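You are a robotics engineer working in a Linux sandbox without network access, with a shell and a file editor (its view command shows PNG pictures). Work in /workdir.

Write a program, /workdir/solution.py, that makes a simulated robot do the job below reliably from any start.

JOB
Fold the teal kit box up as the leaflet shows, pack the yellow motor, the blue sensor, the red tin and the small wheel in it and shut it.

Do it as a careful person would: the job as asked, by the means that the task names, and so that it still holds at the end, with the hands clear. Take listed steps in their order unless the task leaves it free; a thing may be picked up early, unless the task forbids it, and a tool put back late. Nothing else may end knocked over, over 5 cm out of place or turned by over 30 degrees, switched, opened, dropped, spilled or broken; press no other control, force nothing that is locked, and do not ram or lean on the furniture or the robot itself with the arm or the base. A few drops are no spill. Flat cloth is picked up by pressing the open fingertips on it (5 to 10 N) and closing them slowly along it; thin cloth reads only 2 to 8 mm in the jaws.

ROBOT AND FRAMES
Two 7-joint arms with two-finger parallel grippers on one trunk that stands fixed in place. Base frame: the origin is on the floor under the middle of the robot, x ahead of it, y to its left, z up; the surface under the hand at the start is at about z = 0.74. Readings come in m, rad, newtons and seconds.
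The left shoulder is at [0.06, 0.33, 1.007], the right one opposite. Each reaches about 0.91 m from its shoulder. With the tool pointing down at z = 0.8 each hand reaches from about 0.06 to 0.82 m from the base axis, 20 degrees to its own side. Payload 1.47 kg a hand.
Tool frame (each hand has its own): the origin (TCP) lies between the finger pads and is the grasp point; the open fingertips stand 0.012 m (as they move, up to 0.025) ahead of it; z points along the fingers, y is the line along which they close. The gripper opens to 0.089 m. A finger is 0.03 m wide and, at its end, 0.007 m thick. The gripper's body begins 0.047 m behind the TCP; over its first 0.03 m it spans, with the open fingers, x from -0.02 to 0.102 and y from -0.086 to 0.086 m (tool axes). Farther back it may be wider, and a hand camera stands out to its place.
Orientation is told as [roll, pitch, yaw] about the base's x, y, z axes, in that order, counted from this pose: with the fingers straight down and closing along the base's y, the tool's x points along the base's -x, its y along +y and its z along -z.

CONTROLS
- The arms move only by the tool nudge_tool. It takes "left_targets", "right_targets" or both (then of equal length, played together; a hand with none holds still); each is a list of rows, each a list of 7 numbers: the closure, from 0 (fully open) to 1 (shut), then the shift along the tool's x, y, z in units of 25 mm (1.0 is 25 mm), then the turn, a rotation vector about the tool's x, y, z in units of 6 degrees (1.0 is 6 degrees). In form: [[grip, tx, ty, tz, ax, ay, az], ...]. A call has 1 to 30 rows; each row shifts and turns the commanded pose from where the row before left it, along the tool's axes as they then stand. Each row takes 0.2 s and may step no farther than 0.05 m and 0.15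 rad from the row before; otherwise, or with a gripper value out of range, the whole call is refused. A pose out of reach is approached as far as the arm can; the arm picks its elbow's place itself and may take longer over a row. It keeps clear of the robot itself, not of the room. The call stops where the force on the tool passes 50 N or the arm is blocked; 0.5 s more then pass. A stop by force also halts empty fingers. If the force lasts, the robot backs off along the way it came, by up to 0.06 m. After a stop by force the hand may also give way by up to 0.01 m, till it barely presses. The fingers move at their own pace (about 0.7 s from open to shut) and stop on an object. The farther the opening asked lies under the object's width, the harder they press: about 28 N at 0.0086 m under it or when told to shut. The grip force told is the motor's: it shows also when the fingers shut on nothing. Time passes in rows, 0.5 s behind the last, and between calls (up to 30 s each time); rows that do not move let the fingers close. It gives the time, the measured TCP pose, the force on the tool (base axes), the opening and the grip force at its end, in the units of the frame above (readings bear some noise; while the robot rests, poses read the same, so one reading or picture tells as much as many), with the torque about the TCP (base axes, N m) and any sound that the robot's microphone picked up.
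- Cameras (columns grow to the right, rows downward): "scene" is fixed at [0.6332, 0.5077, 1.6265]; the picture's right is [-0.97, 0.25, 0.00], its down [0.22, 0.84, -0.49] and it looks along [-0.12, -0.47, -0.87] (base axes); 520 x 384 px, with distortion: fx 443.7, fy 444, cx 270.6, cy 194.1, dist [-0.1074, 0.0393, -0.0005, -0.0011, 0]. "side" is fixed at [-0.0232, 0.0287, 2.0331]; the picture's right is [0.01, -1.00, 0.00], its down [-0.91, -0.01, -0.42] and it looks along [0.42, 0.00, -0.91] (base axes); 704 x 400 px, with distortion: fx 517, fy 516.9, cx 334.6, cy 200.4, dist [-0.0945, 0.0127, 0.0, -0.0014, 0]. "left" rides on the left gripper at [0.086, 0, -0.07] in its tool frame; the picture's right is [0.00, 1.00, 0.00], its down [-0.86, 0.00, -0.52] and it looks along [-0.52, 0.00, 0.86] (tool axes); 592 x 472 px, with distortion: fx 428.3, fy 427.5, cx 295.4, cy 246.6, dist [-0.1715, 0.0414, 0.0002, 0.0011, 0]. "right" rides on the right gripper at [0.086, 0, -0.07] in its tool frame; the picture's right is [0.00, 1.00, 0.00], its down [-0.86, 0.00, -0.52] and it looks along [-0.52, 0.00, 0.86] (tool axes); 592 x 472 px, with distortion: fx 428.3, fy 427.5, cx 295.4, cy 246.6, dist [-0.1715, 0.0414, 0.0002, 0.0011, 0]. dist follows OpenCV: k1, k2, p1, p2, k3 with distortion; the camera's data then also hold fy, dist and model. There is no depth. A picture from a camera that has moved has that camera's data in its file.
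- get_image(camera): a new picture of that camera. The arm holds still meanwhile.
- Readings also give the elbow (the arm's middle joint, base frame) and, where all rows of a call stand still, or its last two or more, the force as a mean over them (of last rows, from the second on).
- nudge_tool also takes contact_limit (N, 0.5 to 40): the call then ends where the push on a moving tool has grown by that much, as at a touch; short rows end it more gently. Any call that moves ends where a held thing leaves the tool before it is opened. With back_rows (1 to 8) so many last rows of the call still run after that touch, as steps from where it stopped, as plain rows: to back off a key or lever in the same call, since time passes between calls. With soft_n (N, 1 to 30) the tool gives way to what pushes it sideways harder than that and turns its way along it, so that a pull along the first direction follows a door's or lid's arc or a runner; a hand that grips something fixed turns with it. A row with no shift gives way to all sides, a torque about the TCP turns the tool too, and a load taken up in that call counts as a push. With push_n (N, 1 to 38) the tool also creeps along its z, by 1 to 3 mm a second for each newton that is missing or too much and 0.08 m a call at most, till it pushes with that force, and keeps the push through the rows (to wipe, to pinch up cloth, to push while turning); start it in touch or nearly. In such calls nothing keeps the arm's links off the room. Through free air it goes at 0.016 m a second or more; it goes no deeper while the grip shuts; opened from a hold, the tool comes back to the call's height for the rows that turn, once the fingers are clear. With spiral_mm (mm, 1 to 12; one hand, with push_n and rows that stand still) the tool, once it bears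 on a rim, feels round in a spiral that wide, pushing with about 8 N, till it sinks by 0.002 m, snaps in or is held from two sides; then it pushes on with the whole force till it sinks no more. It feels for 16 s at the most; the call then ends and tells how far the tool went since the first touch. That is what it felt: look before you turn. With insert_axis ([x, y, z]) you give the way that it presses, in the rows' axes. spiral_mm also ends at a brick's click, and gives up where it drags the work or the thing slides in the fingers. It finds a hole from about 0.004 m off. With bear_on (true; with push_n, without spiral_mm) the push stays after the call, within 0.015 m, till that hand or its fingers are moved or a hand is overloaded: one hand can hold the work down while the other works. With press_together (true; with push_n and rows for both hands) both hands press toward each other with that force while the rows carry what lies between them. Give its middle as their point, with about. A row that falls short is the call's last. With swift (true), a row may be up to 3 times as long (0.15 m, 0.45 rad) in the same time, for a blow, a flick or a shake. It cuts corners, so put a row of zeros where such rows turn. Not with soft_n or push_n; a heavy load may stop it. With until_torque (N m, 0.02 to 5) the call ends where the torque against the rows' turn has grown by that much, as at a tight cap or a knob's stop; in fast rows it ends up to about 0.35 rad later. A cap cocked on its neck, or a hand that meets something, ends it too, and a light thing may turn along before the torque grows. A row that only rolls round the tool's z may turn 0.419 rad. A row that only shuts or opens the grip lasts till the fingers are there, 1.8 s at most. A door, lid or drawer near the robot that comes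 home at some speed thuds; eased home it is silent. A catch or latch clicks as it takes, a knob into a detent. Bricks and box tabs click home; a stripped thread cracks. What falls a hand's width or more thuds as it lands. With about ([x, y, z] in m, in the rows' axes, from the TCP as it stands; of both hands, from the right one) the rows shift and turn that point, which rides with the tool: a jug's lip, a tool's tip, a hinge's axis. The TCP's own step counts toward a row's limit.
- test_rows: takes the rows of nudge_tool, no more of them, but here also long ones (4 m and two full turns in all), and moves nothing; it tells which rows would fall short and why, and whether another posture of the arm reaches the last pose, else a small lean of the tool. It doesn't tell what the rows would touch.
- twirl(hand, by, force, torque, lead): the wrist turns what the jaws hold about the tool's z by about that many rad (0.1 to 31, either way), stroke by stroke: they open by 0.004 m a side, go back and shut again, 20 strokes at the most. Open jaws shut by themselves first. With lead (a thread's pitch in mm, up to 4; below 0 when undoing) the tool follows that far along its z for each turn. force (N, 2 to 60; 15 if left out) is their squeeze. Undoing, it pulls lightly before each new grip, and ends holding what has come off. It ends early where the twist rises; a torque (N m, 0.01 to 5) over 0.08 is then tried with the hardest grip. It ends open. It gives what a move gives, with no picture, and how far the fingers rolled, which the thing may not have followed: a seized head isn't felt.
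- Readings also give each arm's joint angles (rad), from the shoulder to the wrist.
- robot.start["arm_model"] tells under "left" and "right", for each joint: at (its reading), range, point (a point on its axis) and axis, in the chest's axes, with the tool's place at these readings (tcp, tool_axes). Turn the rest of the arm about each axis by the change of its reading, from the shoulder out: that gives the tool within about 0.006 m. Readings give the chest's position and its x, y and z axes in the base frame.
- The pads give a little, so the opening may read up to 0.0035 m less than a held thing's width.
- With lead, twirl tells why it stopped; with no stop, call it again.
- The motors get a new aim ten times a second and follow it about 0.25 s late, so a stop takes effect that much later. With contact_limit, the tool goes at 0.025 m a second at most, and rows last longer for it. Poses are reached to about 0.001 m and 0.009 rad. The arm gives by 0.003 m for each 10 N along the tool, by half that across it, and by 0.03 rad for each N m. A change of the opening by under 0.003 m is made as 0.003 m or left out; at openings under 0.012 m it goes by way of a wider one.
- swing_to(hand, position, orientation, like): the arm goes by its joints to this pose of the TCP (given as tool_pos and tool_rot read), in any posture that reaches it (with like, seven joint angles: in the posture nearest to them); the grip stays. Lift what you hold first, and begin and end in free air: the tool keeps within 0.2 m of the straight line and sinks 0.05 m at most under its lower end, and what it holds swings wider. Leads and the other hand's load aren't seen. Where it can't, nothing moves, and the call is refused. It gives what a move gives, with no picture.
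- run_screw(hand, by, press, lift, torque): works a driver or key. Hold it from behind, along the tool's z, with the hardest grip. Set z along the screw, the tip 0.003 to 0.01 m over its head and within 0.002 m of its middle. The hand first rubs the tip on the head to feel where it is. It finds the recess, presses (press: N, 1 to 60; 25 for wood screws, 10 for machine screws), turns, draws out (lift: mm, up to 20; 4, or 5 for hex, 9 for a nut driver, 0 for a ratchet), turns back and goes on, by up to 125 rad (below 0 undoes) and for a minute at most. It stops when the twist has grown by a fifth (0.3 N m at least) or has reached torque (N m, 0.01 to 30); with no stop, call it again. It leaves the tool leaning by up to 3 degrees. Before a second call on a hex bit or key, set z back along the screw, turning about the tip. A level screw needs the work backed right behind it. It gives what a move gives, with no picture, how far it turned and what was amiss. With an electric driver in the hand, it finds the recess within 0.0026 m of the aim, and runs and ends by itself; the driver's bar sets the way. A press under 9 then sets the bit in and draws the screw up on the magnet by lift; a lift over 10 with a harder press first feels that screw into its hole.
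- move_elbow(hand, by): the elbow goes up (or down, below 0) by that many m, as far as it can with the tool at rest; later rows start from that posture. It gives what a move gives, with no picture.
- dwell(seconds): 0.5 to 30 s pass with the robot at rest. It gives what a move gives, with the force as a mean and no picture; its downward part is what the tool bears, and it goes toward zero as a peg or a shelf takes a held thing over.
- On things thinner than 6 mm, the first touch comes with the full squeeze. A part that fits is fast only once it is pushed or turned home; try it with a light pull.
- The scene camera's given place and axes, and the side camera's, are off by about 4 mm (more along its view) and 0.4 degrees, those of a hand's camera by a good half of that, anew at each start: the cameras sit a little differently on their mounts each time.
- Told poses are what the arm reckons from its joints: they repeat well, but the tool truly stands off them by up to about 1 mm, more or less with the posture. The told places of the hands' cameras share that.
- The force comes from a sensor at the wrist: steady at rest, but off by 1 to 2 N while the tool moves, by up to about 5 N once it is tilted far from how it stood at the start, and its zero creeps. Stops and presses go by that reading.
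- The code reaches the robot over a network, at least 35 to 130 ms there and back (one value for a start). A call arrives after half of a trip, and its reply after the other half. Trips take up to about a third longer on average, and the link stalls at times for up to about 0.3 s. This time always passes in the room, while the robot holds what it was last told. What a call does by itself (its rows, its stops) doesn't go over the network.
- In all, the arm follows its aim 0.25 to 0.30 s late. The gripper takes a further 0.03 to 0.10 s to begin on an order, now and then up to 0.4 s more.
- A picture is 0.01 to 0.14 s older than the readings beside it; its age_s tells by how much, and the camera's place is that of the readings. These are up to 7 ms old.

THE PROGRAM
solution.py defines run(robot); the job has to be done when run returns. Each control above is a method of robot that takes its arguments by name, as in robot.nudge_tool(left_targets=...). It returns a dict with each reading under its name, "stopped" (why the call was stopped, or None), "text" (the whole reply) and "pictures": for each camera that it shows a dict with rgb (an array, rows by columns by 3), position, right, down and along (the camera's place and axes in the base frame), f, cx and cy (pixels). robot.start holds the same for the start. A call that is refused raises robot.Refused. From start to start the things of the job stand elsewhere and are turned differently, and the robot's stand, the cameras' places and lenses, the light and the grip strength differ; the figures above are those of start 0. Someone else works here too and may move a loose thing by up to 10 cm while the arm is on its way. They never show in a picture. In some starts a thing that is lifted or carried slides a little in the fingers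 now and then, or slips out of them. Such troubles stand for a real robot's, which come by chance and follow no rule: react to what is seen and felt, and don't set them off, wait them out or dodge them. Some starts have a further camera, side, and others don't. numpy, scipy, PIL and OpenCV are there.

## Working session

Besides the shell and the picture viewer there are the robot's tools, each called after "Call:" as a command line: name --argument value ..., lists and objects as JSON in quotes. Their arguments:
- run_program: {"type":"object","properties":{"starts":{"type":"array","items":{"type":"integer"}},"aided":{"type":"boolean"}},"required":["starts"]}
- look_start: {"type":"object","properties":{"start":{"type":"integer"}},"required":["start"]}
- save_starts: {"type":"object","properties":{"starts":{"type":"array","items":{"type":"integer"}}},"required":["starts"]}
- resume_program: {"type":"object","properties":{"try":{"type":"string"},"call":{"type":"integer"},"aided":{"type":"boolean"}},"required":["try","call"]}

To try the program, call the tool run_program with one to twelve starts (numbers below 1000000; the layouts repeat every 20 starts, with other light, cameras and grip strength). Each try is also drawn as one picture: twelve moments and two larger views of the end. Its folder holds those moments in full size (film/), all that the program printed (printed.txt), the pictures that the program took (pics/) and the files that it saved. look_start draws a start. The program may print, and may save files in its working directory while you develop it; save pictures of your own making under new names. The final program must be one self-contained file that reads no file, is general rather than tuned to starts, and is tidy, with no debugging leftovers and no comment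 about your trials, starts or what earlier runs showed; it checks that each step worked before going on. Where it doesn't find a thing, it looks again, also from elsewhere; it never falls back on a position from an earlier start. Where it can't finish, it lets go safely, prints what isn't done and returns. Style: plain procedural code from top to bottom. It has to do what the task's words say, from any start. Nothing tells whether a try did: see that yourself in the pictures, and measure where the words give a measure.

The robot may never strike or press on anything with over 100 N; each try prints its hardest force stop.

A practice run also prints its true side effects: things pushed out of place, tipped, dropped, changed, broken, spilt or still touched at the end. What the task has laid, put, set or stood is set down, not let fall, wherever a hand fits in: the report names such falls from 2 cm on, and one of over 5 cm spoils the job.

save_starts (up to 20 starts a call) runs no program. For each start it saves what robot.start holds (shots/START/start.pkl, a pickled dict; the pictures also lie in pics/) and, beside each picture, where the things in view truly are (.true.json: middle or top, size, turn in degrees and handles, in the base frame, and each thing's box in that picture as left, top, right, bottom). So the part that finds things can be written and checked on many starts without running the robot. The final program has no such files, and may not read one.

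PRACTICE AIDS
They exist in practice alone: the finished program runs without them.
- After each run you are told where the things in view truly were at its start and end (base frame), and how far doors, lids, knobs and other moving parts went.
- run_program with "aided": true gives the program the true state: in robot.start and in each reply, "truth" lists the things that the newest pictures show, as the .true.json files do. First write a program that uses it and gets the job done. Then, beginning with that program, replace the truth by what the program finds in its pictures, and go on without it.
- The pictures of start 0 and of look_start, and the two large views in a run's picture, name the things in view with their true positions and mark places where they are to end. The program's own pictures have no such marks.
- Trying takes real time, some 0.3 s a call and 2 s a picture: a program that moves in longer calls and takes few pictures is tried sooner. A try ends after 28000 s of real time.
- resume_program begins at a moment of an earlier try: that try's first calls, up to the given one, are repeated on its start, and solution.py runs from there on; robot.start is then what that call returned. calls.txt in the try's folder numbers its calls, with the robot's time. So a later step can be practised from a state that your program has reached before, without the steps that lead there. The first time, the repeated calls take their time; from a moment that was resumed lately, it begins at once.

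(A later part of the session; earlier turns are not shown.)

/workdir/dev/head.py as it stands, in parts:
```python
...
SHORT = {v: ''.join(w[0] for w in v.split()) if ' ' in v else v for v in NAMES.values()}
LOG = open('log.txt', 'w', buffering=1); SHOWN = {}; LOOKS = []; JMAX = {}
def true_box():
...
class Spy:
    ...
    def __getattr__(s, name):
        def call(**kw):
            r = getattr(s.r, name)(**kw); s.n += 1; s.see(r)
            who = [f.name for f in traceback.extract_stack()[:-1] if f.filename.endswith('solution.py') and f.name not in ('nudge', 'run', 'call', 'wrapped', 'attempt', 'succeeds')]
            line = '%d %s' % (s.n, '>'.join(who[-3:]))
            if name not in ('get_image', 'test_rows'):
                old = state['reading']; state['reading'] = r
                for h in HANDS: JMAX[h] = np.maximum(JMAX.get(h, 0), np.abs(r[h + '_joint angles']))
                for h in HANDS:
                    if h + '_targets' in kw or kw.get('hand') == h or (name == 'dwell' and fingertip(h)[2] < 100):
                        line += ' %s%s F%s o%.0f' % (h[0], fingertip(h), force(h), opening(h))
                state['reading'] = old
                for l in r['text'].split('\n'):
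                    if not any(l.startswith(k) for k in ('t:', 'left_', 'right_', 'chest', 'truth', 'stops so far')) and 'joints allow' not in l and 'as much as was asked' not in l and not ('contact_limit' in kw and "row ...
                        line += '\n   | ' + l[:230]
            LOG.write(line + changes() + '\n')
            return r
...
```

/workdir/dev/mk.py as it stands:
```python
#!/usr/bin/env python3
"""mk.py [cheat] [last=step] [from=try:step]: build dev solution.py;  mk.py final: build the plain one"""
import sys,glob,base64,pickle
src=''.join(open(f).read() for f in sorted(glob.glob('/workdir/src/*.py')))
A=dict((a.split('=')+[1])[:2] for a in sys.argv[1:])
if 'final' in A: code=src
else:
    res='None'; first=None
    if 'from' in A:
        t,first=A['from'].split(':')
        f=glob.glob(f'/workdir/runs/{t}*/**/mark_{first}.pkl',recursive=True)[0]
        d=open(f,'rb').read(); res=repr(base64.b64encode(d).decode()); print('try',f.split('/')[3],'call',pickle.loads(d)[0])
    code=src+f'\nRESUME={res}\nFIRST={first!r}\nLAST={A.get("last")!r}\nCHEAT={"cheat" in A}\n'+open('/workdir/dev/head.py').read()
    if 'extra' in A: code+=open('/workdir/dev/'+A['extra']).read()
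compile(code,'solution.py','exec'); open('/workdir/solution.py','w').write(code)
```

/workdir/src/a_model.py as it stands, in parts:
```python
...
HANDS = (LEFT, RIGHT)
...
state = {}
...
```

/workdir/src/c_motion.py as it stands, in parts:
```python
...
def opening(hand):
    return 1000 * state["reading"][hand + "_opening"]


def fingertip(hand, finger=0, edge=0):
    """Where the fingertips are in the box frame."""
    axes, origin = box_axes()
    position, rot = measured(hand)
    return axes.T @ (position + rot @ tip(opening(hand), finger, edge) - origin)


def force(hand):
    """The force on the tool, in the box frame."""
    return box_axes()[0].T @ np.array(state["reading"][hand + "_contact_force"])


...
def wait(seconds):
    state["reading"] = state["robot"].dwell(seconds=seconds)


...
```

```bash
cd /workdir && for s in 13 19 16; do echo "#### $s"; awk '/== lock_front_wall/{f=1} /== fold_back/{f=0} f' runs/049_start$s/log.txt | sed -n '12,60p' | grep -v -E "park|release" | cut -c1-190; done
```

```text
#### 13
243 roll_inner_wall>travel>move l[ 45.1 200.7  45.6] F[-0.2  0.4  0. ] o51 d(-1,-1,0.1)
244 lock_front_wall>roll_inner_wall>move l[44.9 88.7 79.8] F[0.3 1.9 0.2] o51 d(-0,-1,0.2) front=85 rim=5 inner=35
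245 lock_front_wall>roll_inner_wall>move l[45.5 68.7 60.4] F[-0.2 -0.5  4.7] o48 d(-0,-1,0.2) front=90 rim=12 inner=58
246 lock_front_wall>roll_inner_wall>move l[45.2 72.9 23.2] F[-2.3 -5.8 11.4] o19 d(-0,-1,0.2) nfe=90 rim=23 inner=136
247 lock_front_wall>roll_inner_wall>move l[45.5 76.1 21.7] F[-8.7  1.2 12.2] o13 d(-0,-1,0.2) rim=44 inner=128
248 roll_inner_wall>set_grip>move l[45.6 76.7 21. ] F[-8.6  2.1 11.2] o11 d(-0,-1,0.0) rim=51 inner=125
249 lock_front_wall>press_tabs>move l[45.6 77.6 20.2] F[-7.9  2.2 10. ] o10 d(-0,-1,0.0) rim=55 inner=123
250 travel>rise>push r[  0.5 -50.2   8.6] F[ 1.1 -1.1  2.1] o0 d(1,-1,-0.6) rim=58 inner=121
251 travel>rise>move r[ -0.3 -50.8 109.9] F[-0.3 -0.5 -0.1] o0 d(3,-1,-0.4)
252 touch_down>travel>move r[-61.7  76.6 109.4] F[ 0.  -0.4  0.2] o0 d(4,-1,-0.4)
253 touch_down>travel>move r[-61.5  76.6  67.3] F[ 0.3 -0.4  0.4] o0 d(4,-1,-0.4)
254 press_tabs>touch_down>move r[-61.6  77.1  60. ] F[ 0.2 -0.3  1. ] o0 d(4,-1,-0.4)
255 press_tabs>press>push r[-61.7  76.9  58.8] F[0.1 1.7 7.8] o0 d(4,-1,-0.4)
256 press_tabs>press>push r[-61.8  76.8  58.4] F[ 2.6  6.1 22.5] o0 d(4,-1,-0.3) rim=60 inner=120
257 press_tabs>press>push r[-62.   76.7  58.3] F[ 4.1  7.4 31.5] o0 d(4,-1,-0.1)
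258 lock_front_wall>press_tabs>move l[50.3 78.3 19.6] F[-0.9  1.6  1. ] o9
   | stopped in row 2 (right hand): the force on the tool passed its limit at 54 N (the readings are from after the stop); the commanded pose is now the measured one d(4,-0,-0.1) rim=66 inne
  SETBACK the left hand was stopped: stopped in row 2 (right hand): the force on the tool passed its limit at 54 N (the readings are from after the stop); the commanded pose is now the measu
259 lock_front_wall>press_tabs>move l[50.3 78.1 19.6] F[-2.6  3.1  6.2] o9 d(4,-0,-0.1)
260 travel>rise>push r[-60.9  77.5  58.6] F[-1.  -1.5  5.2] o0 d(4,-0,-0.1)
261 travel>rise>move r[-60.8  77.6  59.1] F[-0.5 -1.4  2.9] o0
   | right hand out of reach, approached as far as the arm can: row 1 (row 1: joint 7 at its end (1 is at the shoulder); short by 0.009 m and 0.0 rad) d(4,-0,-0.1)
262 travel>rise>move r[-60.7  77.5 109.3] F[ 0.  -0.5 -0.1] o0 d(5,-1,-0.4)
263 touch_down>travel>move r[-62.   77.2 109.5] F[ 0.  -0.4  0.3] o0 d(5,-1,-0.3)
264 touch_down>travel>move r[-62.3  77.   66.8] F[-0.1 -0.2  0.4] o0 d(5,-2,0.1)
265 press_tabs>touch_down>move r[-62.4  77.6  59.6] F[-0.3 -0.8  1.2] o0 d(5,-2,0.2) rim=64 inner=116
266 press_tabs>press>push r[-62.7  77.2  58.4] F[ 0.8  3.2 14.3] o0 d(5,-2,0.2)
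267 press_tabs>press>push r[-62.7  77.   58.1] F[ 1.3  3.8 31.1] o0 d(5,-2,0.2)
268 press_tabs>press>push r[-62.7  77.3  57.6] F[-0.5  2.4 43.7] o0 d(5,-2,0.4) rim=66 inner=113
269 lock_front_wall>press_tabs>move l[50.8 76.8 19.4] F[-2.3  2.5  6.8] o9 d(5,-2,0.4) rim=68 inner=112
270 lock_front_wall>press_tabs>move l[50.9 76.8 19.3] F[-7.3  5.6 15.4] o9 d(5,-2,0.5) rim=70 inner=110
271 lock_front_wall>press_tabs>move l[50.8 76.4 19.2] F[-10.4   8.3  23. ] o9 d(5,-2,0.5)
272 lock_front_wall>press_tabs>move l[51.1 76.7 16.2] F[-9.3  8.  24.7] o10
   | heard: click, click d(6,-2,0.4) rim=91 inner=90
273 lock_front_wall>set_grip>move l[51.2 76.  15.8] F[0.1 0.5 0.2] o30 d(6,-2,0.4)
274 lock_front_wall>wait l[51.6 76.4 16.3] F[-0.   0.5  0.2] o30 r[-62.5  75.6  55.2] F[ 1.3  2.1 39.4] o0 d(5,-2,0.5)
  JOINTS max|j| {'left': array([0.8, 0.6, 0.5, 2.4, 1.3, 2.2]), 'right': array([2. , 1. , 1.1, 2.6, 1.6, 3.1])}
#### 19
242 roll_inner_wall>travel>move l[ 45.6 200.8  45.4] F[ 0.3  0.6 -0.2] o51 d(-0,-1,0.3)
243 lock_front_wall>roll_inner_wall>move l[45.6 88.  80.1] F[0.4 1.8 0. ] o50 d(0,-1,0.5) front=84 rim=5 inner=38
244 lock_front_wall>roll_inner_wall>move l[45.6 69.  59.6] F[ 0.5 -0.2  4.3] o48 d(0,-1,0.7) front=87 rim=12 inner=64
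245 lock_front_wall>roll_inner_wall>move l[45.2 73.4 22.8] F[-2.5 -4.2  9.8] o18 d(0,-1,0.7) nfe=90 front=91 rim=27 inner=135
246 lock_front_wall>roll_inner_wall>move l[45.6 76.2 21.7] F[-10.9   2.7  14.1] o13 d(0,-1,0.7) rim=44 inner=128
247 roll_inner_wall>set_grip>move l[45.9 76.8 21.1] F[-9.9  2.9 12.6] o12 d(1,-1,0.2) rim=50 inner=125
248 lock_front_wall>press_tabs>move l[45.9 77.6 20.1] F[-7.5  2.   9.1] o9 d(1,-1,0.2) rim=56 inner=123
249 travel>rise>push r[  2.5 -48.1   8.8] F[0.5 0.  2.7] o0 d(2,-1,-0.5) rim=58 inner=121
250 travel>rise>move r[  0.9 -48.3 109. ] F[-0.2  0.4 -0.2] o0 d(3,-2,-0.3)
251 touch_down>travel>move r[-62.2  77.  110.1] F[ 0.2 -0.4 -0.2] o0 d(3,-2,-0.6)
252 touch_down>travel>move r[-62.6  77.4  68. ] F[0.4 0.2 0. ] o0 d(4,-2,-0.5)
253 press_tabs>touch_down>move r[-62.2  77.4  60. ] F[0.4 0.1 0.7] o0 d(4,-2,-0.5)
254 press_tabs>press>push r[-62.1  77.3  58.7] F[ 1.9  3.3 12.7] o0 d(4,-2,-0.3)
255 press_tabs>press>push r[-62.2  77.2  58.5] F[ 3.4  6.1 23.4] o0 d(4,-2,-0.3) rim=60 inner=120
256 press_tabs>press>push r[-62.4  77.1  58.3] F[ 2.7  3.7 35.6] o0 d(4,-2,-0.3)
257 lock_front_wall>press_tabs>move l[51.1 77.2 19.7] F[0.6 0.9 0. ] o9
   | stopped in row 1 (right hand): the force on the tool passed its limit at 51 N (the readings are from after the stop); the commanded pose is now the measured one d(5,-1,-0.3) rim=66 inne
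  SETBACK the left hand was stopped: stopped in row 1 (right hand): the force on the tool passed its limit at 51 N (the readings are from after the stop); the commanded pose is now the measu
258 lock_front_wall>press_tabs>move l[51.1 77.1 19.7] F[-0.2  1.2  4.4] o9 d(5,-1,-0.5)
259 travel>rise>push r[-61.6  78.   58.8] F[ 0.2 -0.9  3.9] o0 d(5,-1,-0.3)
260 travel>rise>move r[-62.2  77.3 108.5] F[-0.1 -0.2 -0.4] o0 d(5,-2,0.0)
261 touch_down>travel>move r[-61.6  76.8 110.9] F[ 0.1  0.  -0.4] o0 d(5,-2,0.2)
262 touch_down>travel>move r[-62.2  77.   68.3] F[ 0.1 -0.1 -0.4] o0 d(5,-2,0.2)
263 press_tabs>touch_down>move r[-62.1  77.4  59.4] F[-0.4 -0.6  1.5] o0 d(5,-2,0.2)
264 press_tabs>press>push r[-61.9  77.2  58.3] F[ 0.3  2.3 15.9] o0 d(5,-2,0.2)
265 press_tabs>press>push r[-61.9  77.5  57.9] F[-3.1 -0.4 33.5] o0 d(5,-2,0.2)
266 press_tabs>press>push r[-62.1  77.6  57.5] F[-4.  -0.2 43.7] o0 d(5,-2,0.2) rim=68 inner=112
267 lock_front_wall>press_tabs>move l[50.7 77.2 19.5] F[-0.8  3.7  6.5] o9 d(5,-2,0.2) rim=70 inner=110
268 lock_front_wall>press_tabs>move l[50.7 77.3 19. ] F[-2.9  6.1 12.7] o9 d(5,-2,0.2) rim=75 inner=105
269 lock_front_wall>press_tabs>move l[50.6 76.6 17. ] F[-5.8  7.4 18.3] o10
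   | heard: click, click d(5,-2,0.2) rim=88 inner=93
270 lock_front_wall>set_grip>move l[50.9 76.3 17.1] F[0.3 0.9 0.1] o30 d(5,-2,0.2) rim=92 inner=89
271 lock_front_wall>wait l[50.9 76.3 17.1] F[0.4 1.  0. ] o30 r[-61.7  76.2  55.1] F[-0.8 -0.  41. ] o0 d(5,-2,0.0)
  JOINTS max|j| {'left': array([0.8, 0.6, 0.5, 2.4, 1.3, 2.2]), 'right': array([2.9, 0.6, 2.6, 2.6, 1.4, 3.1])}
#### 16
238 roll_inner_wall>travel>move l[ 44.2 200.   45.3] F[-0.1 -0.3  0. ] o50 d(2,-1,0.2)
239 lock_front_wall>roll_inner_wall>move l[44.7 88.1 80.5] F[0.3 1.1 0.2] o50 d(2,-1,0.2) front=85 rim=5 inner=37
240 lock_front_wall>roll_inner_wall>move l[45.2 69.  60.9] F[-0.2 -0.8  4.5] o48 d(2,-1,0.2) front=90 rim=12 inner=59
241 lock_front_wall>roll_inner_wall>move l[44.6 73.4 22.8] F[-3.3 -4.9 11.9] o18 d(2,-1,0.2) nfe=90 rim=28 inner=134
242 lock_front_wall>roll_inner_wall>move l[45.3 77.2 20.5] F[-7.7  1.4 10.7] o10 d(2,-1,0.2) ns=90 rim=53 inner=124
243 roll_inner_wall>set_grip>move l[45.4 77.5 20.1] F[-7.4  1.6 10. ] o10 d(2,-1,0.2) rim=57 inner=122
244 lock_front_wall>press_tabs>move l[45.5 77.5 20.1] F[-7.1  1.5  9.8] o9 d(2,-1,0.2)
245 travel>rise>push r[  0.1 -46.7   8.6] F[-0.2 -0.3  2.6] o0 d(3,-1,-0.5) rim=59 inner=120
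246 travel>rise>move r[ -0.7 -47.3 109.2] F[-0.1 -0.1 -0.2] o0 d(4,-1,-0.5)
247 touch_down>travel>move r[-61.2  77.2 109.4] F[0.2 0.2 0.3] o0 d(4,-1,-0.5)
248 touch_down>travel>move r[-61.9  77.8  67.3] F[0.3 0.2 0.3] o0 d(4,-1,-0.5)
249 press_tabs>touch_down>move r[-62.   77.9  59.7] F[ 0.1 -0.2  1.9] o0 d(4,-1,-0.5)
250 press_tabs>press>push r[-61.8  78.   58.6] F[-1.1  1.1 16.5] o0 d(4,-1,-0.5)
251 press_tabs>press>push r[-61.8  78.   58.3] F[-0.5  1.6 28.4] o0 d(4,-1,-0.5) rim=61 inner=119
252 press_tabs>press>push r[-62.1  77.6  57.4] F[-1.   1.3 38.1] o0 d(4,-1,-0.5) rim=68 inner=112
253 lock_front_wall>press_tabs>move l[48.6 77.  19.5] F[-2.1  2.5  7.9] o9 d(4,-1,-0.5) rim=70 inner=110
254 lock_front_wall>press_tabs>move l[48.4 76.9 17.5] F[-3.6  3.8 12.3] o10
   | heard: click, click d(4,-1,-0.5) rim=87 inner=94
255 lock_front_wall>set_grip>move l[49.  77.  17.6] F[-0.2 -0.1  0.1] o30 d(4,-1,-0.5) rim=90 inner=90
256 lock_front_wall>wait l[49.  77.  17.7] F[-0.2 -0.2  0.1] o30 r[-62.1  76.5  55.3] F[ 0.9  0.4 38. ] o0 d(4,-1,-0.5)
  JOINTS max|j| {'left': array([1. , 0.5, 0.6, 2.5, 1.3, 2.2]), 'right': array([0.3, 0.5, 1.4, 2.7, 1.3, 2.7])}
```

```bash
cd /workdir && echo "## 13"; awk '$1>=456 && $1<=470 || /SETBACK something is under the left/' runs/049_start13/log.txt | cut -c1-200; echo "## 2";  awk '$1>=433 && $1<=446' runs/049_start2/log.txt | cut -c1-200; grep -A1 "^438" runs/049_start2/log.txt | tail -1; echo "## 19"; awk '$1>=483 && $1<=500' runs/049_start19/log.txt | cut -c1-200;  grep -A2 "^488" runs/049_start19/log.txt | tail -2
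```

```text
## 13
456 seek_part>look>move l[ 29.8 280.2 279.5] F[-0.1  0.4  0. ] o89 d(-1,-1,-0.4)
457 seek_part>look>snap d(-1,-1,-0.4)
458 seek_part>look>move l[-92.6 263.1 129.6] F[0.  0.4 0.1] o89 d(-1,-2,-0.4)
459 seek_part>look>snap d(-1,-2,-0.4)
460 pack>travel>move l[-93.5 271.4  71.4] F[-0.4  0.4 -0.1] o44 d(-1,-2,-0.4)
461 pack>travel>move l[-92.2 271.7  18.2] F[0.2 0.5 0.8] o44 d(-1,-2,-0.4) motor[-125.   230.     8.1] y-88 t0
  SETBACK something is under the left hand
462 let_go>release>move l[-93.2 272.   32.4] F[-0.1  0.2 -0.1] o69 d(-1,-2,-0.4)
463 park>rise>move l[-93.5 271.4 130.4] F[-0.1  0.4  0.1] o69 d(-1,-2,-0.4)
464 release>park>move l[-12.4 338.5 270.8] F[-0.2  0.1 -0.1] o69 d(-1,-1,-0.4)
465 release>park>swing l[-12.4 338.5 270.8] F[0.  0.2 0.2] o69 d(-1,-1,-0.4)
466 locate>look>move l[ -0.2 129.1 260.3] F[-0.3  0.3  0.1] o89 d(-1,-2,-0.4)
467 locate>look>snap d(-1,-2,-0.4)
468 release>park>move l[-12.1 340.4 277.1] F[0.  0.2 0.1] o89 d(-0,0,-0.5)
469 release>park>swing l[-11.8 340.  278.2] F[-0.2  0.3  0.2] o89 d(-0,0,-0.5)
470 seek_part>look>move l[-92.  264.7 129.4] F[0.  0.2 0.2] o89 d(-0,-0,-0.5)
## 2
433 pack>travel>move l[  5.2 260.2   4.2] F[-0.7 -0.1  0.3] o36 d(-1,-1,-0.2)
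434 pack>move l[  5.1 260.    3.7] F[-0.5 -0.2  0.5] o25 d(-1,-1,-0.2)
435 pack>set_grip>move l[  5.  260.2   4.7] F[-0.9 -0.1  0. ] o25 d(-1,-1,-0.2)
436 travel>rise>move l[  4.9 259.5  71.7] F[-0.5 -0.4 -0.4] o25 d(-1,-1,-0.2) sensor[  5.4 259.1  76.9] y-86 t0
437 set_down>travel>move l[-37.8  35.8  70.2] F[-0.7 -0.3  0. ] o25 d(-1,-1,-0.1) sensor[-37.1  35.4  75.9] y-88 t0
438 pack>set_down>move l[-37.4  36.6  33.3] F[-0.2 -0.1  0.7] o0
439 let_go>release>move l[-37.4  36.5  42.7] F[-1.  -0.4  0. ] o25 d(-1,-1,-0.1)
440 park>rise>move l[-37.8  36.3 130.4] F[-0.8  0.   0.5] o25 d(-1,-1,0.1)
441 release>park>move l[ -4.4 338.9 264.6] F[-1.   0.2  0.2] o25 d(-1,-1,0.1)
442 release>park>swing l[ -4.1 338.7 264.5] F[-0.7  0.2  0.2] o25 d(-1,-1,0.1)
443 locate>look>move l[  0.2 129.7 259.9] F[-1.1 -0.3  0.2] o89 d(-1,-1,0.1)
444 locate>look>snap d(-1,-1,0.1)
445 release>park>move l[ -6.2 339.1 277.8] F[-1.  -0.3  0.4] o89 d(-1,-1,0.1)
446 release>park>swing l[ -4.8 338.7 277.8] F[-1.  -0.2  0.2] o89 d(-1,-1,0.1)
   | stopped in row 14 (left hand): the held thing left the tool; the commanded pose is now the measured one d(-1,-1,-0.1) sensor[-37.   36.4  11.9] y-88 t0
## 19
483 seek_part>look>snap d(-1,0,0.2)
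484 pack>travel>move l[ 59.8 202.3  72.4] F[ 0.4  0.7 -0.1] o56 d(-1,0,0.2)
485 pack>travel>move l[ 59.5 202.7   4.6] F[ 0.2  0.7 -0.3] o56 d(-1,0,0.2)
486 pack>move l[ 59.7 203.    4.7] F[ 0.3  0.8 -0.6] o44 d(-1,0,0.2)
487 pack>set_grip>move l[ 59.8 203.    4.7] F[-0.3  1.   2.1] o43 d(-1,0,0.2)
488 travel>rise>move l[ 60.  202.8  70.3] F[ 0.5  0.7 -0.3] o18
489 set_down>travel>move l[ 59.5 201.7  71.9] F[ 0.2  0.6 -0.5] o0 d(-1,0,0.2)
490 let_go>release>move l[ 59.3 201.8  81.9] F[ 0.1  1.  -0.7] o25 d(-1,0,0.2)
491 park>rise>move l[ 59.3 201.4 129.2] F[ 0.2  0.8 -0.3] o25 d(-1,0,0.2)
492 release>park>move l[-11.7 340.7 265.9] F[ 0.4  0.7 -0.5] o25 d(-1,1,0.4)
493 release>park>swing l[-12.1 340.3 264.9] F[ 0.5  0.7 -0.3] o25 d(-1,1,0.4)
494 locate>look>move l[ -0.9 129.8 259.1] F[ 0.4  0.6 -0.3] o89 d(-1,0,0.4)
495 locate>look>snap d(-1,0,0.4)
496 release>park>move l[-11.9 340.8 277.7] F[ 0.3  0.6 -0.1] o89 d(-0,1,0.3)
497 release>park>swing l[-11.7 340.6 277.3] F[ 0.2  0.8 -0.2] o89 d(-0,1,0.3)
498 seek_part>look>move l[ 30.2 278.9 279.9] F[ 0.4  0.8 -0.3] o89 d(-0,1,0.3)
499 seek_part>look>snap d(-0,1,0.3)
500 seek_part>look>move l[ 62.6 192.5 129.7] F[ 0.3  0.9 -0.5] o89 d(-0,0,0.2)
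   | stopped in row 4 (left hand): the held thing left the tool; the commanded pose is now the measured one d(-1,0,0.2) tin[ 61.1 201.5   8.6] y-99 t0
  SETBACK the left hand was stopped: stopped in row 4 (left hand): the held thing left the tool; the commanded pose is now the measured one
```

```bash
cd /workdir && python3 - <<'E'
import re
p='dev/head.py'; s=open(p).read()
s=s.replace("""                        line += ' %s%s F%s o%.0f' % (h[0], fingertip(h), force(h), opening(h))
""","""                        line += ' %s%s F%s o%.0f' % (h[0], fingertip(h), force(h), opening(h))
                    elif h in state['pressing']: line += ' (%s%s)' % (h[0], force(h))
""")
open(p,'w').write(s)
E
cat > dev/x_lift.py <<'E'

_move = move
def move(hand, *stations, **o):
    if len(stations) == 14 and o.get('step') == 6:
        for s in stations: _move(hand, s, **o)
        raise SystemError('stop')
    return _move(hand, *stations, **o)
_press = press
def press(hand, newtons, bias=(0, 0, 0)):
    _press(hand, newtons, bias)
    for _ in range(8): wait(0.5)
E
python3 dev/mk.py from=049_start13:fold_sides last=fold_sides extra=x_lift.py
```

```text
try 049_start13 call 21
```

Call:
resume_program --try "049_start13" --call 21 --aided true

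```text
start 13: the program ran to its end; ended at 106 s after 43 calls; force stops 0; side effects: kit box is still touched; kit box right side is still touched; picture: runs/050_start13/film.png
truly, at the start (base frame, m): teal kit box middle [0.441, 0.039, 0.741], turned 179.0 degrees; yellow motor middle [0.321, 0.273, 0.749], turned -61.0 degrees; teal kit box inside top [0.441, 0.037, 0.743], turned 179.0 degrees; blue sensor middle [0.409, 0.283, 0.749], turned -80.0 degrees; red tin middle [0.482, 0.338, 0.749], turned -111.0 degrees; small wheel middle [0.576, 0.325, 0.749], turned -59.0 degrees; teal kit box right side middle [0.32, 0.04, 0.741], turned to 0.0 degrees (shut 90.0, open 0.0); teal kit box back wall middle [0.44, -0.069, 0.741], turned to -0.0 degrees (shut 90.0, open 0.0); teal kit box right back ear middle [0.319, -0.068, 0.741], turned to 0.0 degrees (shut 90.0, open 0.0); teal kit box front wall middle [0.442, 0.147, 0.741], turned to -0.0 degrees (shut 90.0, open 0.0); teal kit box right front ear middle [0.321, 0.147, 0.741], turned to -0.0 degrees (shut 90.0, open 0.0); teal kit box wall top middle [0.442, 0.177, 0.741], turned to -0.0 degrees (shut 90.0, open 0.0); teal kit box left side middle [0.561, 0.038, 0.741], turned to 0.0 degrees (shut 90.0, open 0.0); teal kit box inner wall middle [0.442, 0.206, 0.741], turned to -0.0 degrees (shut 90.0, open 0.0); teal kit box left back ear middle [0.56, -0.07, 0.741], turned to 0.0 degrees (shut 90.0, open 0.0); teal kit box left front ear middle [0.562, 0.145, 0.741], turned to -0.0 degrees (shut 90.0, open 0.0)
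truly, at the end (base frame, m): teal kit box middle [0.448, 0.037, 0.741], turned 178.0 degrees; yellow motor middle [0.321, 0.273, 0.749], turned -61.0 degrees; teal kit box inside top [0.448, 0.036, 0.743], turned 178.0 degrees; blue sensor middle [0.409, 0.283, 0.749], turned -80.0 degrees; red tin middle [0.482, 0.338, 0.749], turned -111.0 degrees; small wheel middle [0.576, 0.325, 0.749], turned -59.0 degrees; teal kit box right side middle [0.336, 0.042, 0.762], turned to 49.6 degrees (shut 90.0, open 0.0); teal kit box right front ear middle [0.34, 0.149, 0.762], turned to -0.0 degrees (shut 90.0, open 0.0); teal kit box back wall middle [0.444, -0.071, 0.741], turned to 0.2 degrees (shut 90.0, open 0.0); teal kit box left side middle [0.568, 0.033, 0.742], turned to 0.1 degrees (shut 90.0, open 0.0); teal kit box left back ear middle [0.564, -0.074, 0.742], turned to 0.1 degrees (shut 90.0, open 0.0); teal kit box front wall middle [0.452, 0.146, 0.742], turned to 0.1 degrees (shut 90.0, open 0.0); teal kit box right back ear middle [0.333, -0.066, 0.762], turned to 0.1 degrees (shut 90.0, open 0.0); teal kit box wall top middle [0.453, 0.176, 0.742], turned to -0.0 degrees (shut 90.0, open 0.0); teal kit box left front ear middle [0.572, 0.141, 0.742], turned to -0.0 degrees (shut 90.0, open 0.0); teal kit box inner wall middle [0.454, 0.205, 0.742], turned to -0.0 degrees (shut 90.0, open 0.0)
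truly, parts that move: teal kit box right side turns from 90 (shut) to 0 (open) degrees: 0 at the start, 0 to 49.6 on the way, 49.6 at the end; teal kit box back wall turns from 90 (shut) to 0 (open) degrees: -0 at the start, -0 to 0.2 on the way, 0.2 at the end; teal kit box right back ear turns from 90 (shut) to 0 (open) degrees: 0 at the start, 0 to 0.1 on the way, 0.1 at the end; teal kit box front wall turns from 90 (shut) to 0 (open) degrees: -0 at the start, -0 to 0.1 on the way, 0.1 at the end; teal kit box right front ear turns from 90 (shut) to 0 (open) degrees: -0 at the start, -0 to -0 on the way, -0 at the end; teal kit box wall top turns from 90 (shut) to 0 (open) degrees: -0 at the start, -0 to -0 on the way, -0 at the end; teal kit box left side turns from 90 (shut) to 0 (open) degrees: 0 at the start, 0 to 0.1 on the way, 0.1 at the end; teal kit box inner wall turns from 90 (shut) to 0 (open) degrees: -0 at the start, -0 to -0 on the way, -0 at the end
CRASH 64 SystemError('stop')
```

```bash
cd /workdir && cut -c1-170 runs/050_start13/log.txt | grep -v -E "^  (File|  )" | head -50
```

```text
== fold_sides
22 travel>move>move r[ 30.4 -15.  111.2] F[-0.7 -0.2 -0.1] o0 d(-0,0,-0.0) motor[-122.2  233.9    8.1] y-61 t0 sensor[-34.2 244.6   8.1] y-80 t0 tin[ 38.3 300.2   8.1] y-
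23 travel>move>move r[ 30.2 -14.2  19.7] F[-0.4 -0.  -0.1] o0 d(-0,0,-0.0)
24 touch_down>move>move r[ 31.2 -14.4   8.8] F[-0.6 -0.5  0.4] o0 d(-0,0,-0.0)
25 press>press>push r[ 31.1 -14.5   8.3] F[-0.9  1.1 15.4] o0 d(-0,0,-0.0)
26 press>press>push r[ 30.7 -14.6   8.4] F[-1.3  0.7 29.1] o0 d(-0,0,-0.0)
27 press>press>push r[ 30.7 -14.6   8.3] F[-1.8  1.6 38.3] o0 d(-0,0,-0.0)
28 hold_down>press>wait r[ 30.7 -14.6   8.3] F[-1.8  1.6 38.3] o0 d(-0,0,-0.0)
29 hold_down>press>wait r[ 30.7 -14.6   8.3] F[-1.8  1.5 38.2] o0 d(-0,0,-0.0)
30 hold_down>press>wait r[ 30.7 -14.7   8.3] F[-1.8  1.6 38.3] o0 d(-0,0,-0.0)
31 hold_down>press>wait r[ 30.7 -14.7   8.3] F[-1.7  1.5 38.3] o0 d(-0,0,-0.0)
32 hold_down>press>wait r[ 30.7 -14.7   8.3] F[-1.7  1.5 38.4] o0 d(-0,0,-0.0)
33 hold_down>press>wait r[ 30.7 -14.7   8.3] F[-1.7  1.6 38.2] o0 d(-0,0,-0.0)
34 hold_down>press>wait r[ 30.7 -14.7   8.3] F[-1.8  1.5 38.3] o0 d(-0,0,-0.0)
35 hold_down>press>wait r[ 30.7 -14.7   8.3] F[-1.7  1.5 38.4] o0 d(-0,0,-0.0)
36 look>move>move l[-39.7 150.  219.3] F[-0.2  0.1 -0.2] o89 (r[-1.9  1.4 38.5]) d(-0,0,-0.0)
37 locate>look>snap d(-0,0,-0.0)
  LOCATE 37 147/0.000 err(0.5,-0.6,0.0) 
38 travel>move>move l[-111.4   35.   110.5] F[0.1 0.1 0.1] o89 (r[-1.8  1.6 38. ]) d(-0,0,-0.0)
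39 travel>move>move l[-111.4   35.9   10. ] F[0.2 0.3 0.1] o89 (r[-1.8  1.3 38.4]) d(-0,0,-0.0)
40 lift_edge>move>move l[-111.3   35.4    1.6] F[0.2 0.4 0.3] o89 (r[-1.7  1.4 38.6]) d(-0,0,-0.0)
41 lift_edge>move>move l[-102.4   35.6    1. ] F[-8.3 -0.9  4.5] o89 (r[-1.3  1.7 38. ]) d(-0,0,-0.0)
42 lift_edge>move>move l[-102.3   35.5    0.9] F[-8.1 -0.3  4.6] o89 (r[-1.3  1.8 38.1]) d(-0,0,-0.2)
43 lift_edge>move>move l[-102.4   35.5    0.7] F[-9.1  2.1  6.4] o89 (r[-1.3  1.7 37.9]) d(-0,0,-0.2)
44 lift_edge>move>move l[-101.9   35.6    4.1] F[-9.1 -0.7 -0.2] o89 (r[-1.3  1.6 38.1]) d(-0,0,-0.2) ns=3
45 lift_edge>move>move l[-101.6   35.8    3.9] F[-10.8  -1.3  -0.1] o89 (r[-1.   1.8 37.4]) d(-0,1,-0.2)
46 lift_edge>move>move l[-101.2   36.     4. ] F[-12.1  -0.1  -0.4] o89 (r[-0.5  1.9 37.4]) d(-0,1,-0.3)
47 lift_edge>move>move l[-100.2   36.7    9.5] F[-12.2  -0.9  -0.6] o89 (r[ 0.2  2.3 36.9]) d(1,1,-0.5) ns=9
48 lift_edge>move>move l[-99.4  36.8   8.4] F[-14.4   1.    0.1] o89 (r[ 1.1  2.3 36.3]) d(2,1,-0.6)
49 lift_edge>move>move l[-99.   37.    7.9] F[-14.8   2.3  -0.1] o89 (r[ 1.5  2.2 36.6]) d(2,1,-0.8) ns=8
50 lift_edge>move>move l[-95.8  37.2  15.9] F[-15.8   2.    0.4] o89 (r[ 2.6  2.3 35.9]) d(3,0,-1.0) ns=17
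51 lift_edge>move>move l[-94.4  37.4  20.6] F[-15.3   2.    0.9] o89 (r[ 3.6  2.3 35. ]) d(4,0,-1.3) ns=19
52 lift_edge>move>move l[-93.6  37.5  25.2] F[-16.5   2.8   2.5] o89 (r[ 3.8  1.9 35.5]) d(4,0,-1.3) ns=21
53 lift_edge>move>move l[-93.5  37.3  28.9] F[-16.    3.2   2. ] o89 (r[ 3.9  2.1 34.8]) d(4,0,-1.3)
54 lift_edge>move>move l[-93.2  37.3  33.4] F[-17.6   4.2   4.1] o89 (r[ 4.   1.8 35.9]) d(5,-0,-1.3) ns=24
55 lift_edge>move>move l[-91.5  37.4  39. ] F[-19.    5.    5.5] o89 (r[ 5.1  2.3 34.5]) d(5,-0,-1.5) ns=27
56 lift_edge>move>move l[-89.8  37.2  42. ] F[-19.5   5.2   6.9] o89 (r[ 5.   1.8 34.9]) d(5,-0,-1.3) ns=30
57 lift_edge>move>move l[-88.9  37.1  44.1] F[-19.3   4.6   8.4] o89 (r[ 5.2  1.8 34.9]) d(6,-0,-1.3) ns=32
58 lift_edge>move>move l[-87.9  36.7  45. ] F[-20.2   6.    8.9] o89 (r[ 5.5  1.7 34.6]) d(6,-0,-1.4)
59 lift_edge>move>move l[-85.5  36.8  47.2] F[-21.9   6.4  12.3] o89 (r[ 5.8  1.8 34.2]) d(6,-1,-1.5) ns=37
60 lift_edge>move>move l[-83.9  36.8  49. ] F[-21.4   5.9  12.4] o89 (r[ 6.3  1.9 34. ]) d(6,-1,-1.6) ns=39
61 lift_edge>move>move l[-82.3  36.5  50.6] F[-21.4   6.4  14.3] o89 (r[ 6.4  1.8 34.1]) d(6,-1,-1.6) ns=42
62 lift_edge>move>move l[-80.4  36.6  51.9] F[-23.2   6.8  16.8] o89 (r[ 6.6  1.7 34. ]) d(6,-1,-1.6) ns=44
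63 lift_edge>move>move l[-79.   36.3  53.5] F[-23.2   7.5  19.1] o89 (r[ 6.7  1.7 33.9]) d(7,-1,-1.6) ns=47
64 lift_edge>move>move l[-76.9  36.2  54.9] F[-24.9   9.   23.2] o89 (r[ 7.   1.7 33.6]) d(7,-1,-1.6) ns=50
Traceback (most recent call last):
SystemError: stop
ALL fs=0 ns=50 ffe=-0 nfe=-0 fbe=0 nbe=0 front=0 rim=-0 inner=-0 back=0 lid=-0 flap=0 fw=0 nw=0
```

```bash
cd /workdir && cat > solution.py <<'E'
import numpy as np
np.set_printoptions(precision=2, suppress=True, linewidth=200)
def show(r):
    print('t',r['t'],'L',np.array(r['left_joint angles']),np.array(r['left_contact_force']),'\n   R',np.array(r['right_joint angles']),np.array(r['right_contact_force']),np.array(r['right_elbow']),r.get('stopped'))
def run(robot):
    show(robot.start)
    rows=[[1,0.007,0,0.039,0,0,0]]*4
    print(robot.test_rows(left_targets=rows)['text'][:600])
    r=robot.nudge_tool(left_targets=rows); show(r)
    print([l for l in r['text'].split('\n') if not l.startswith(('left_','right_','chest','truth'))])
E
```

```text
(no output)
```

Call:
resume_program --try "049_start19" --call 256

```text
start 19: the program ran to its end; ended at 571 s after 2 calls; force stops 2, the hardest at 51 N; side effects: kit box front is still touched; kit box roll is still touched; kit box inner is still touched; picture: runs/051_start19/film.png
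truly, at the start (base frame, m): teal kit box middle [0.46, -0.037, 0.741], turned 178.0 degrees; yellow motor middle [0.308, 0.222, 0.749], turned -72.0 degrees; teal kit box inside top [0.46, -0.039, 0.743], turned 178.0 degrees; blue sensor middle [0.389, 0.258, 0.749], turned -61.0 degrees; red tin middle [0.472, 0.203, 0.749], turned -99.0 degrees; small wheel middle [0.599, 0.248, 0.749], turned -128.0 degrees; teal kit box back wall middle [0.457, -0.145, 0.741], turned to -0.0 degrees (shut 90.0, open 0.0); teal kit box right back ear middle [0.336, -0.14, 0.741], turned to 0.0 degrees (shut 90.0, open 0.0); teal kit box left back ear middle [0.577, -0.149, 0.741], turned to 0.0 degrees (shut 90.0, open 0.0); teal kit box right side middle [0.34, -0.033, 0.741], turned to 0.0 degrees (shut 90.0, open 0.0); teal kit box lid middle [0.453, -0.248, 0.741], turned to 0.0 degrees (shut 90.0, open 0.0); teal kit box left side middle [0.581, -0.041, 0.741], turned to 0.0 degrees (shut 90.0, open 0.0); teal kit box right lid wing middle [0.343, -0.248, 0.741], turned to 0.0 degrees (shut 90.0, open 0.0); teal kit box left lid wing middle [0.563, -0.255, 0.741], turned to 0.0 degrees (shut 90.0, open 0.0); teal kit box front wall middle [0.464, 0.071, 0.741], turned to -0.0 degrees (shut 90.0, open 0.0); teal kit box wall top middle [0.465, 0.101, 0.741], turned to -0.0 degrees (shut 90.0, open 0.0)
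truly, at the end (base frame, m): teal kit box middle [0.422, -0.102, 0.742], turned 179.0 degrees; yellow motor middle [0.308, 0.222, 0.749], turned -72.0 degrees; teal kit box inside top [0.422, -0.103, 0.743], turned 179.0 degrees; blue sensor middle [0.389, 0.258, 0.749], turned -61.0 degrees; red tin middle [0.472, 0.203, 0.749], turned -99.0 degrees; small wheel middle [0.599, 0.248, 0.749], turned -128.0 degrees; teal kit box left front ear middle [0.488, -0.025, 0.767], turned to 89.7 degrees (shut 90.0, open 0.0); teal kit box wall top middle [0.424, -0.023, 0.796], turned to 65.6 degrees (shut 90.0, open 0.0); teal kit box inner wall middle [0.424, -0.026, 0.771], turned to 114.2 degrees (shut 90.0, open 0.0); teal kit box front wall middle [0.424, -0.02, 0.768], turned to 90.2 degrees (shut 90.0, open 0.0); teal kit box right front ear middle [0.359, -0.022, 0.768], turned to 89.8 degrees (shut 90.0, open 0.0); teal kit box left side middle [0.515, -0.104, 0.768], turned to 91.6 degrees (shut 90.0, open 0.0); teal kit box right side middle [0.328, -0.099, 0.768], turned to 90.6 degrees (shut 90.0, open 0.0); teal kit box right back ear middle [0.311, -0.203, 0.769], turned to -30.2 degrees (shut 90.0, open 0.0); teal kit box left back ear middle [0.528, -0.208, 0.769], turned to -30.3 degrees (shut 90.0, open 0.0); teal kit box back wall middle [0.419, -0.21, 0.742], turned to -0.3 degrees (shut 90.0, open 0.0)
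truly, parts that move: teal kit box back wall turns from 90 (shut) to 0 (open) degrees: -0 at the start, -0.3 to 0.4 on the way, -0.3 at the end; teal kit box right back ear turns from 90 (shut) to 0 (open) degrees: 0 at the start, -55.7 to 0.1 on the way, -30.2 at the end; teal kit box left back ear turns from 90 (shut) to 0 (open) degrees: 0 at the start, -56 to 0.3 on the way, -30.3 at the end; teal kit box right side turns from 90 (shut) to 0 (open) degrees: 0 at the start, 0 to 153.9 on the way, 90.6 at the end; teal kit box lid turns from 90 (shut) to 0 (open) degrees: 0 at the start, -0.4 to 0.2 on the way, -0.3 at the end; teal kit box left side turns from 90 (shut) to 0 (open) degrees: 0 at the start, 0 to 154 on the way, 91.6 at the end; teal kit box right lid wing turns from 90 (shut) to 0 (open) degrees: 0 at the start, 0 to 0 on the way, 0 at the end; teal kit box left lid wing turns from 90 (shut) to 0 (open) degrees: 0 at the start, 0 to 0.2 on the way, 0.1 at the end
t 569.9 L [ 0.7   0.58 -0.03  1.77  0.15  0.94  0.55] [-0.7 -0.5  0. ] 
   R [ 1.67  0.   -0.81  2.59 -0.74  0.38  3.1 ] [ 2.8  3.7 35.6] [ 0.09 -0.29  1.3 ] None
every row is in reach
t 570.6 L [ 0.7   0.58 -0.03  1.77  0.15  0.93  0.55] [0.6 0.9 0. ] 
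   R [ 2.03  0.01 -1.17  2.58 -0.72  0.39  3.09] [-0.7 -0.3  4.3] [ 0.09 -0.29  1.3 ] stopped in row 1 (right hand): the force on the tool passed its limit at 51 N (the readings are from after the stop); the commanded pose is now the measured one
['t: 570.6', "left joints allow a turn about the tool's z of: [4.189, -2.793]", 'stops so far: 2, the hardest at 51 N', 'stopped in row 1 (right hand): the force on the tool passed its limit at 51 N (the readings are from after the stop); the commanded pose is now the measured one']
```

```bash
cd /workdir && python3 - <<'E'
p='dev/head.py'; s=open(p).read()
s=s.replace("""                state['reading'] = old
""","""                state['reading'] = old
                JL.write('%d %s %s\\n' % (s.n, '>'.join(who[-2:]), ' '.join('%s %s' % (h[0].upper(), np.array2string(np.array(r[h + '_joint angles']), precision=2)) for h in HANDS)))
""")
s=s.replace("LOG = open(","JL = open('joints.txt', 'w', buffering=1); LOG = open(")
open(p,'w').write(s)
E
cat > dev/x_lift.py <<'E'

_lift_edge = lift_edge
def lift_edge(*a, **k):
    try: _lift_edge(*a, **k)
    except Setback as e: LOG.write(str(e))
    raise SystemError('stop')
E
python3 dev/mk.py from=049_start13:fold_sides last=fold_sides extra=x_lift.py; python3 -c "
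import pickle,numpy as np
np.set_printoptions(precision=3,suppress=True,linewidth=200)
import glob
s=pickle.load(open(glob.glob('shots/*/start.pkl')[0],'rb'))
print(s['arm_model']['right'])
"
```

```text
try 049_start13 call 21
{'at': [0.65415, -0.19565, 0.02566, 1.93313, 0.00436, 1.40394, -2.46144], 'range': [[-3.05433, 3.05433], [-2.02458, 2.05949], [-3.05433, 3.05433], [-0.05236, 3.15905], [-3.05433, 3.05433], [-1.65806, 3.10669], [-3.05433, 3.05433]], 'point': [[0.06, -0.33, 0.0], [0.06, -0.33, 0.0], [0.0148, -0.3647, 0.2874], [0.0548, -0.3323, 0.2976], [0.3275, -0.1119, 0.3172], [0.3275, -0.1119, 0.3172], [0.3867, -0.0642, 0.2202]], 'axis': [[0.0, 0.0, 1.0], [-0.6085, 0.7936, 0.0], [-0.1543, -0.1183, 0.9809], [-0.6283, 0.778, -0.005], [0.7677, 0.619, -0.166], [-0.6278, 0.7784, -0.0007], [0.0006, -0.0004, -1.0]], 'slides': [False, False, False, False, False, False, False], 'tcp': [0.3868, -0.0643, 0.0704], 'tool_axes': [[-1.0, 0.0015, -0.0006], [0.0015, 1.0, -0.0004], [0.0006, -0.0004, -1.0]]}
```

Call:
resume_program --try "049_start13" --call 21

```text
start 13: the program ran to its end; ended at 86 s after 22 calls; force stops 1, the hardest at 50 N; side effects: kit box is still touched; picture: runs/052_start13/film.png
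truly, at the start (base frame, m): teal kit box middle [0.441, 0.039, 0.741], turned 179.0 degrees; yellow motor middle [0.321, 0.273, 0.749], turned -61.0 degrees; teal kit box inside top [0.441, 0.037, 0.743], turned 179.0 degrees; blue sensor middle [0.409, 0.283, 0.749], turned -80.0 degrees; red tin middle [0.482, 0.338, 0.749], turned -111.0 degrees; small wheel middle [0.576, 0.325, 0.749], turned -59.0 degrees; teal kit box right side middle [0.32, 0.04, 0.741], turned to 0.0 degrees (shut 90.0, open 0.0); teal kit box back wall middle [0.44, -0.069, 0.741], turned to -0.0 degrees (shut 90.0, open 0.0); teal kit box right back ear middle [0.319, -0.068, 0.741], turned to 0.0 degrees (shut 90.0, open 0.0); teal kit box front wall middle [0.442, 0.147, 0.741], turned to -0.0 degrees (shut 90.0, open 0.0); teal kit box right front ear middle [0.321, 0.147, 0.741], turned to -0.0 degrees (shut 90.0, open 0.0); teal kit box wall top middle [0.442, 0.177, 0.741], turned to -0.0 degrees (shut 90.0, open 0.0); teal kit box left side middle [0.561, 0.038, 0.741], turned to 0.0 degrees (shut 90.0, open 0.0); teal kit box inner wall middle [0.442, 0.206, 0.741], turned to -0.0 degrees (shut 90.0, open 0.0); teal kit box left back ear middle [0.56, -0.07, 0.741], turned to 0.0 degrees (shut 90.0, open 0.0); teal kit box left front ear middle [0.562, 0.145, 0.741], turned to -0.0 degrees (shut 90.0, open 0.0)
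truly, at the end (base frame, m): teal kit box middle [0.45, 0.038, 0.741], turned 178.0 degrees; yellow motor middle [0.321, 0.273, 0.749], turned -61.0 degrees; teal kit box inside top [0.45, 0.036, 0.743], turned 178.0 degrees; blue sensor middle [0.409, 0.283, 0.749], turned -80.0 degrees; red tin middle [0.482, 0.338, 0.749], turned -111.0 degrees; small wheel middle [0.576, 0.325, 0.749], turned -59.0 degrees; teal kit box right side middle [0.329, 0.043, 0.744], turned to 6.2 degrees (shut 90.0, open 0.0); teal kit box right front ear middle [0.334, 0.15, 0.744], turned to -0.0 degrees (shut 90.0, open 0.0); teal kit box back wall middle [0.445, -0.07, 0.741], turned to 0.0 degrees (shut 90.0, open 0.0); teal kit box left side middle [0.57, 0.033, 0.742], turned to 0.2 degrees (shut 90.0, open 0.0); teal kit box left back ear middle [0.566, -0.074, 0.742], turned to 0.4 degrees (shut 90.0, open 0.0); teal kit box front wall middle [0.454, 0.146, 0.742], turned to 0.3 degrees (shut 90.0, open 0.0); teal kit box right back ear middle [0.325, -0.064, 0.744], turned to 0.1 degrees (shut 90.0, open 0.0); teal kit box wall top middle [0.455, 0.176, 0.742], turned to -0.0 degrees (shut 90.0, open 0.0); teal kit box left front ear middle [0.574, 0.141, 0.742], turned to -0.0 degrees (shut 90.0, open 0.0); teal kit box inner wall middle [0.456, 0.206, 0.742], turned to -0.0 degrees (shut 90.0, open 0.0)
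truly, parts that move: teal kit box right side turns from 90 (shut) to 0 (open) degrees: 0 at the start, 0 to 16.2 on the way, 6.2 at the end; teal kit box back wall turns from 90 (shut) to 0 (open) degrees: -0 at the start, -0 to 0.1 on the way, 0 at the end; teal kit box right back ear turns from 90 (shut) to 0 (open) degrees: 0 at the start, 0 to 0.1 on the way, 0.1 at the end; teal kit box front wall turns from 90 (shut) to 0 (open) degrees: -0 at the start, -0 to 0.3 on the way, 0.3 at the end; teal kit box right front ear turns from 90 (shut) to 0 (open) degrees: -0 at the start, -0 to -0 on the way, -0 at the end; teal kit box wall top turns from 90 (shut) to 0 (open) degrees: -0 at the start, -0 to -0 on the way, -0 at the end; teal kit box left side turns from 90 (shut) to 0 (open) degrees: 0 at the start, 0 to 0.2 on the way, 0.2 at the end; teal kit box inner wall turns from 90 (shut) to 0 (open) degrees: -0 at the start, -0 to -0 on the way, -0 at the end
CRASH 43 SystemError('stop')
```

```bash
cd /workdir && cut -c1-150 runs/052_start13/joints.txt | sed -n '1p;6,9p;17,30p'; tail -n 14 runs/052_start13/log.txt | head -5 | cut -c1-200
```

```text
22 travel>move L [-0.04 -0.47  0.01  2.31  0.    1.31  1.53] R [0.27 0.22 0.34 2.17 0.53 0.58 1.75]
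27 press>push L [-0.04 -0.47  0.01  2.31  0.    1.31  1.53] R [0.25 0.46 0.41 2.2  0.66 0.28 1.54]
28 look>move L [ 0.07 -0.35  0.29  2.36  0.1   1.12  1.87] R [0.25 0.46 0.41 2.2  0.66 0.28 1.54]
30 travel>move L [ 0.2  -0.22  0.58  2.57  0.14  0.72  2.23] R [0.25 0.46 0.41 2.2  0.66 0.28 1.54]
31 travel>move L [ 0.17  0.13  0.57  2.63 -0.28  0.38  2.55] R [0.25 0.46 0.41 2.2  0.66 0.28 1.54]
39 lift_edge>move L [ 0.16  0.16  0.55  2.59 -0.29  0.4   2.52] R [0.25 0.46 0.41 2.2  0.66 0.28 1.54]
40 lift_edge>move L [ 0.15  0.17  0.55  2.58 -0.29  0.41  2.51] R [0.25 0.47 0.41 2.2  0.66 0.28 1.54]
41 lift_edge>move L [ 0.15  0.17  0.55  2.58 -0.29  0.41  2.51] R [0.25 0.47 0.41 2.2  0.66 0.28 1.54]
42 lift_edge>move L [ 0.14  0.15  0.56  2.58 -0.26  0.43  2.48] R [0.24 0.47 0.41 2.2  0.66 0.28 1.54]
43 lift_edge>move L [ 2.41  0.37 -1.44  2.73  0.48  0.19  2.09] R [0.25 0.46 0.41 2.2  0.66 0.27 1.54]
    fold_side(todo[0] if room > 20 else todo[-1])
    ~~~~~~~~~^^^^^^^^^^^^^^^^^^^^^^^^^^^^^^^^^^^^
  File "solution.py", line 760, in fold_side
    fold_panel(hand, spot, wall(side), 90 * own, vec(side * SIDE_X, own * 35, 0), 53.3, 152, 86.5,
    ~~~~~~~~~~^^^^^^^^^^^^^^^^^^^^^^^^^^^^^^^^^^^^^^^^^^^^^^^^^^^^^^^^^^^^^^^^^^^^^^^^^^^^^^^^^^^^
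```

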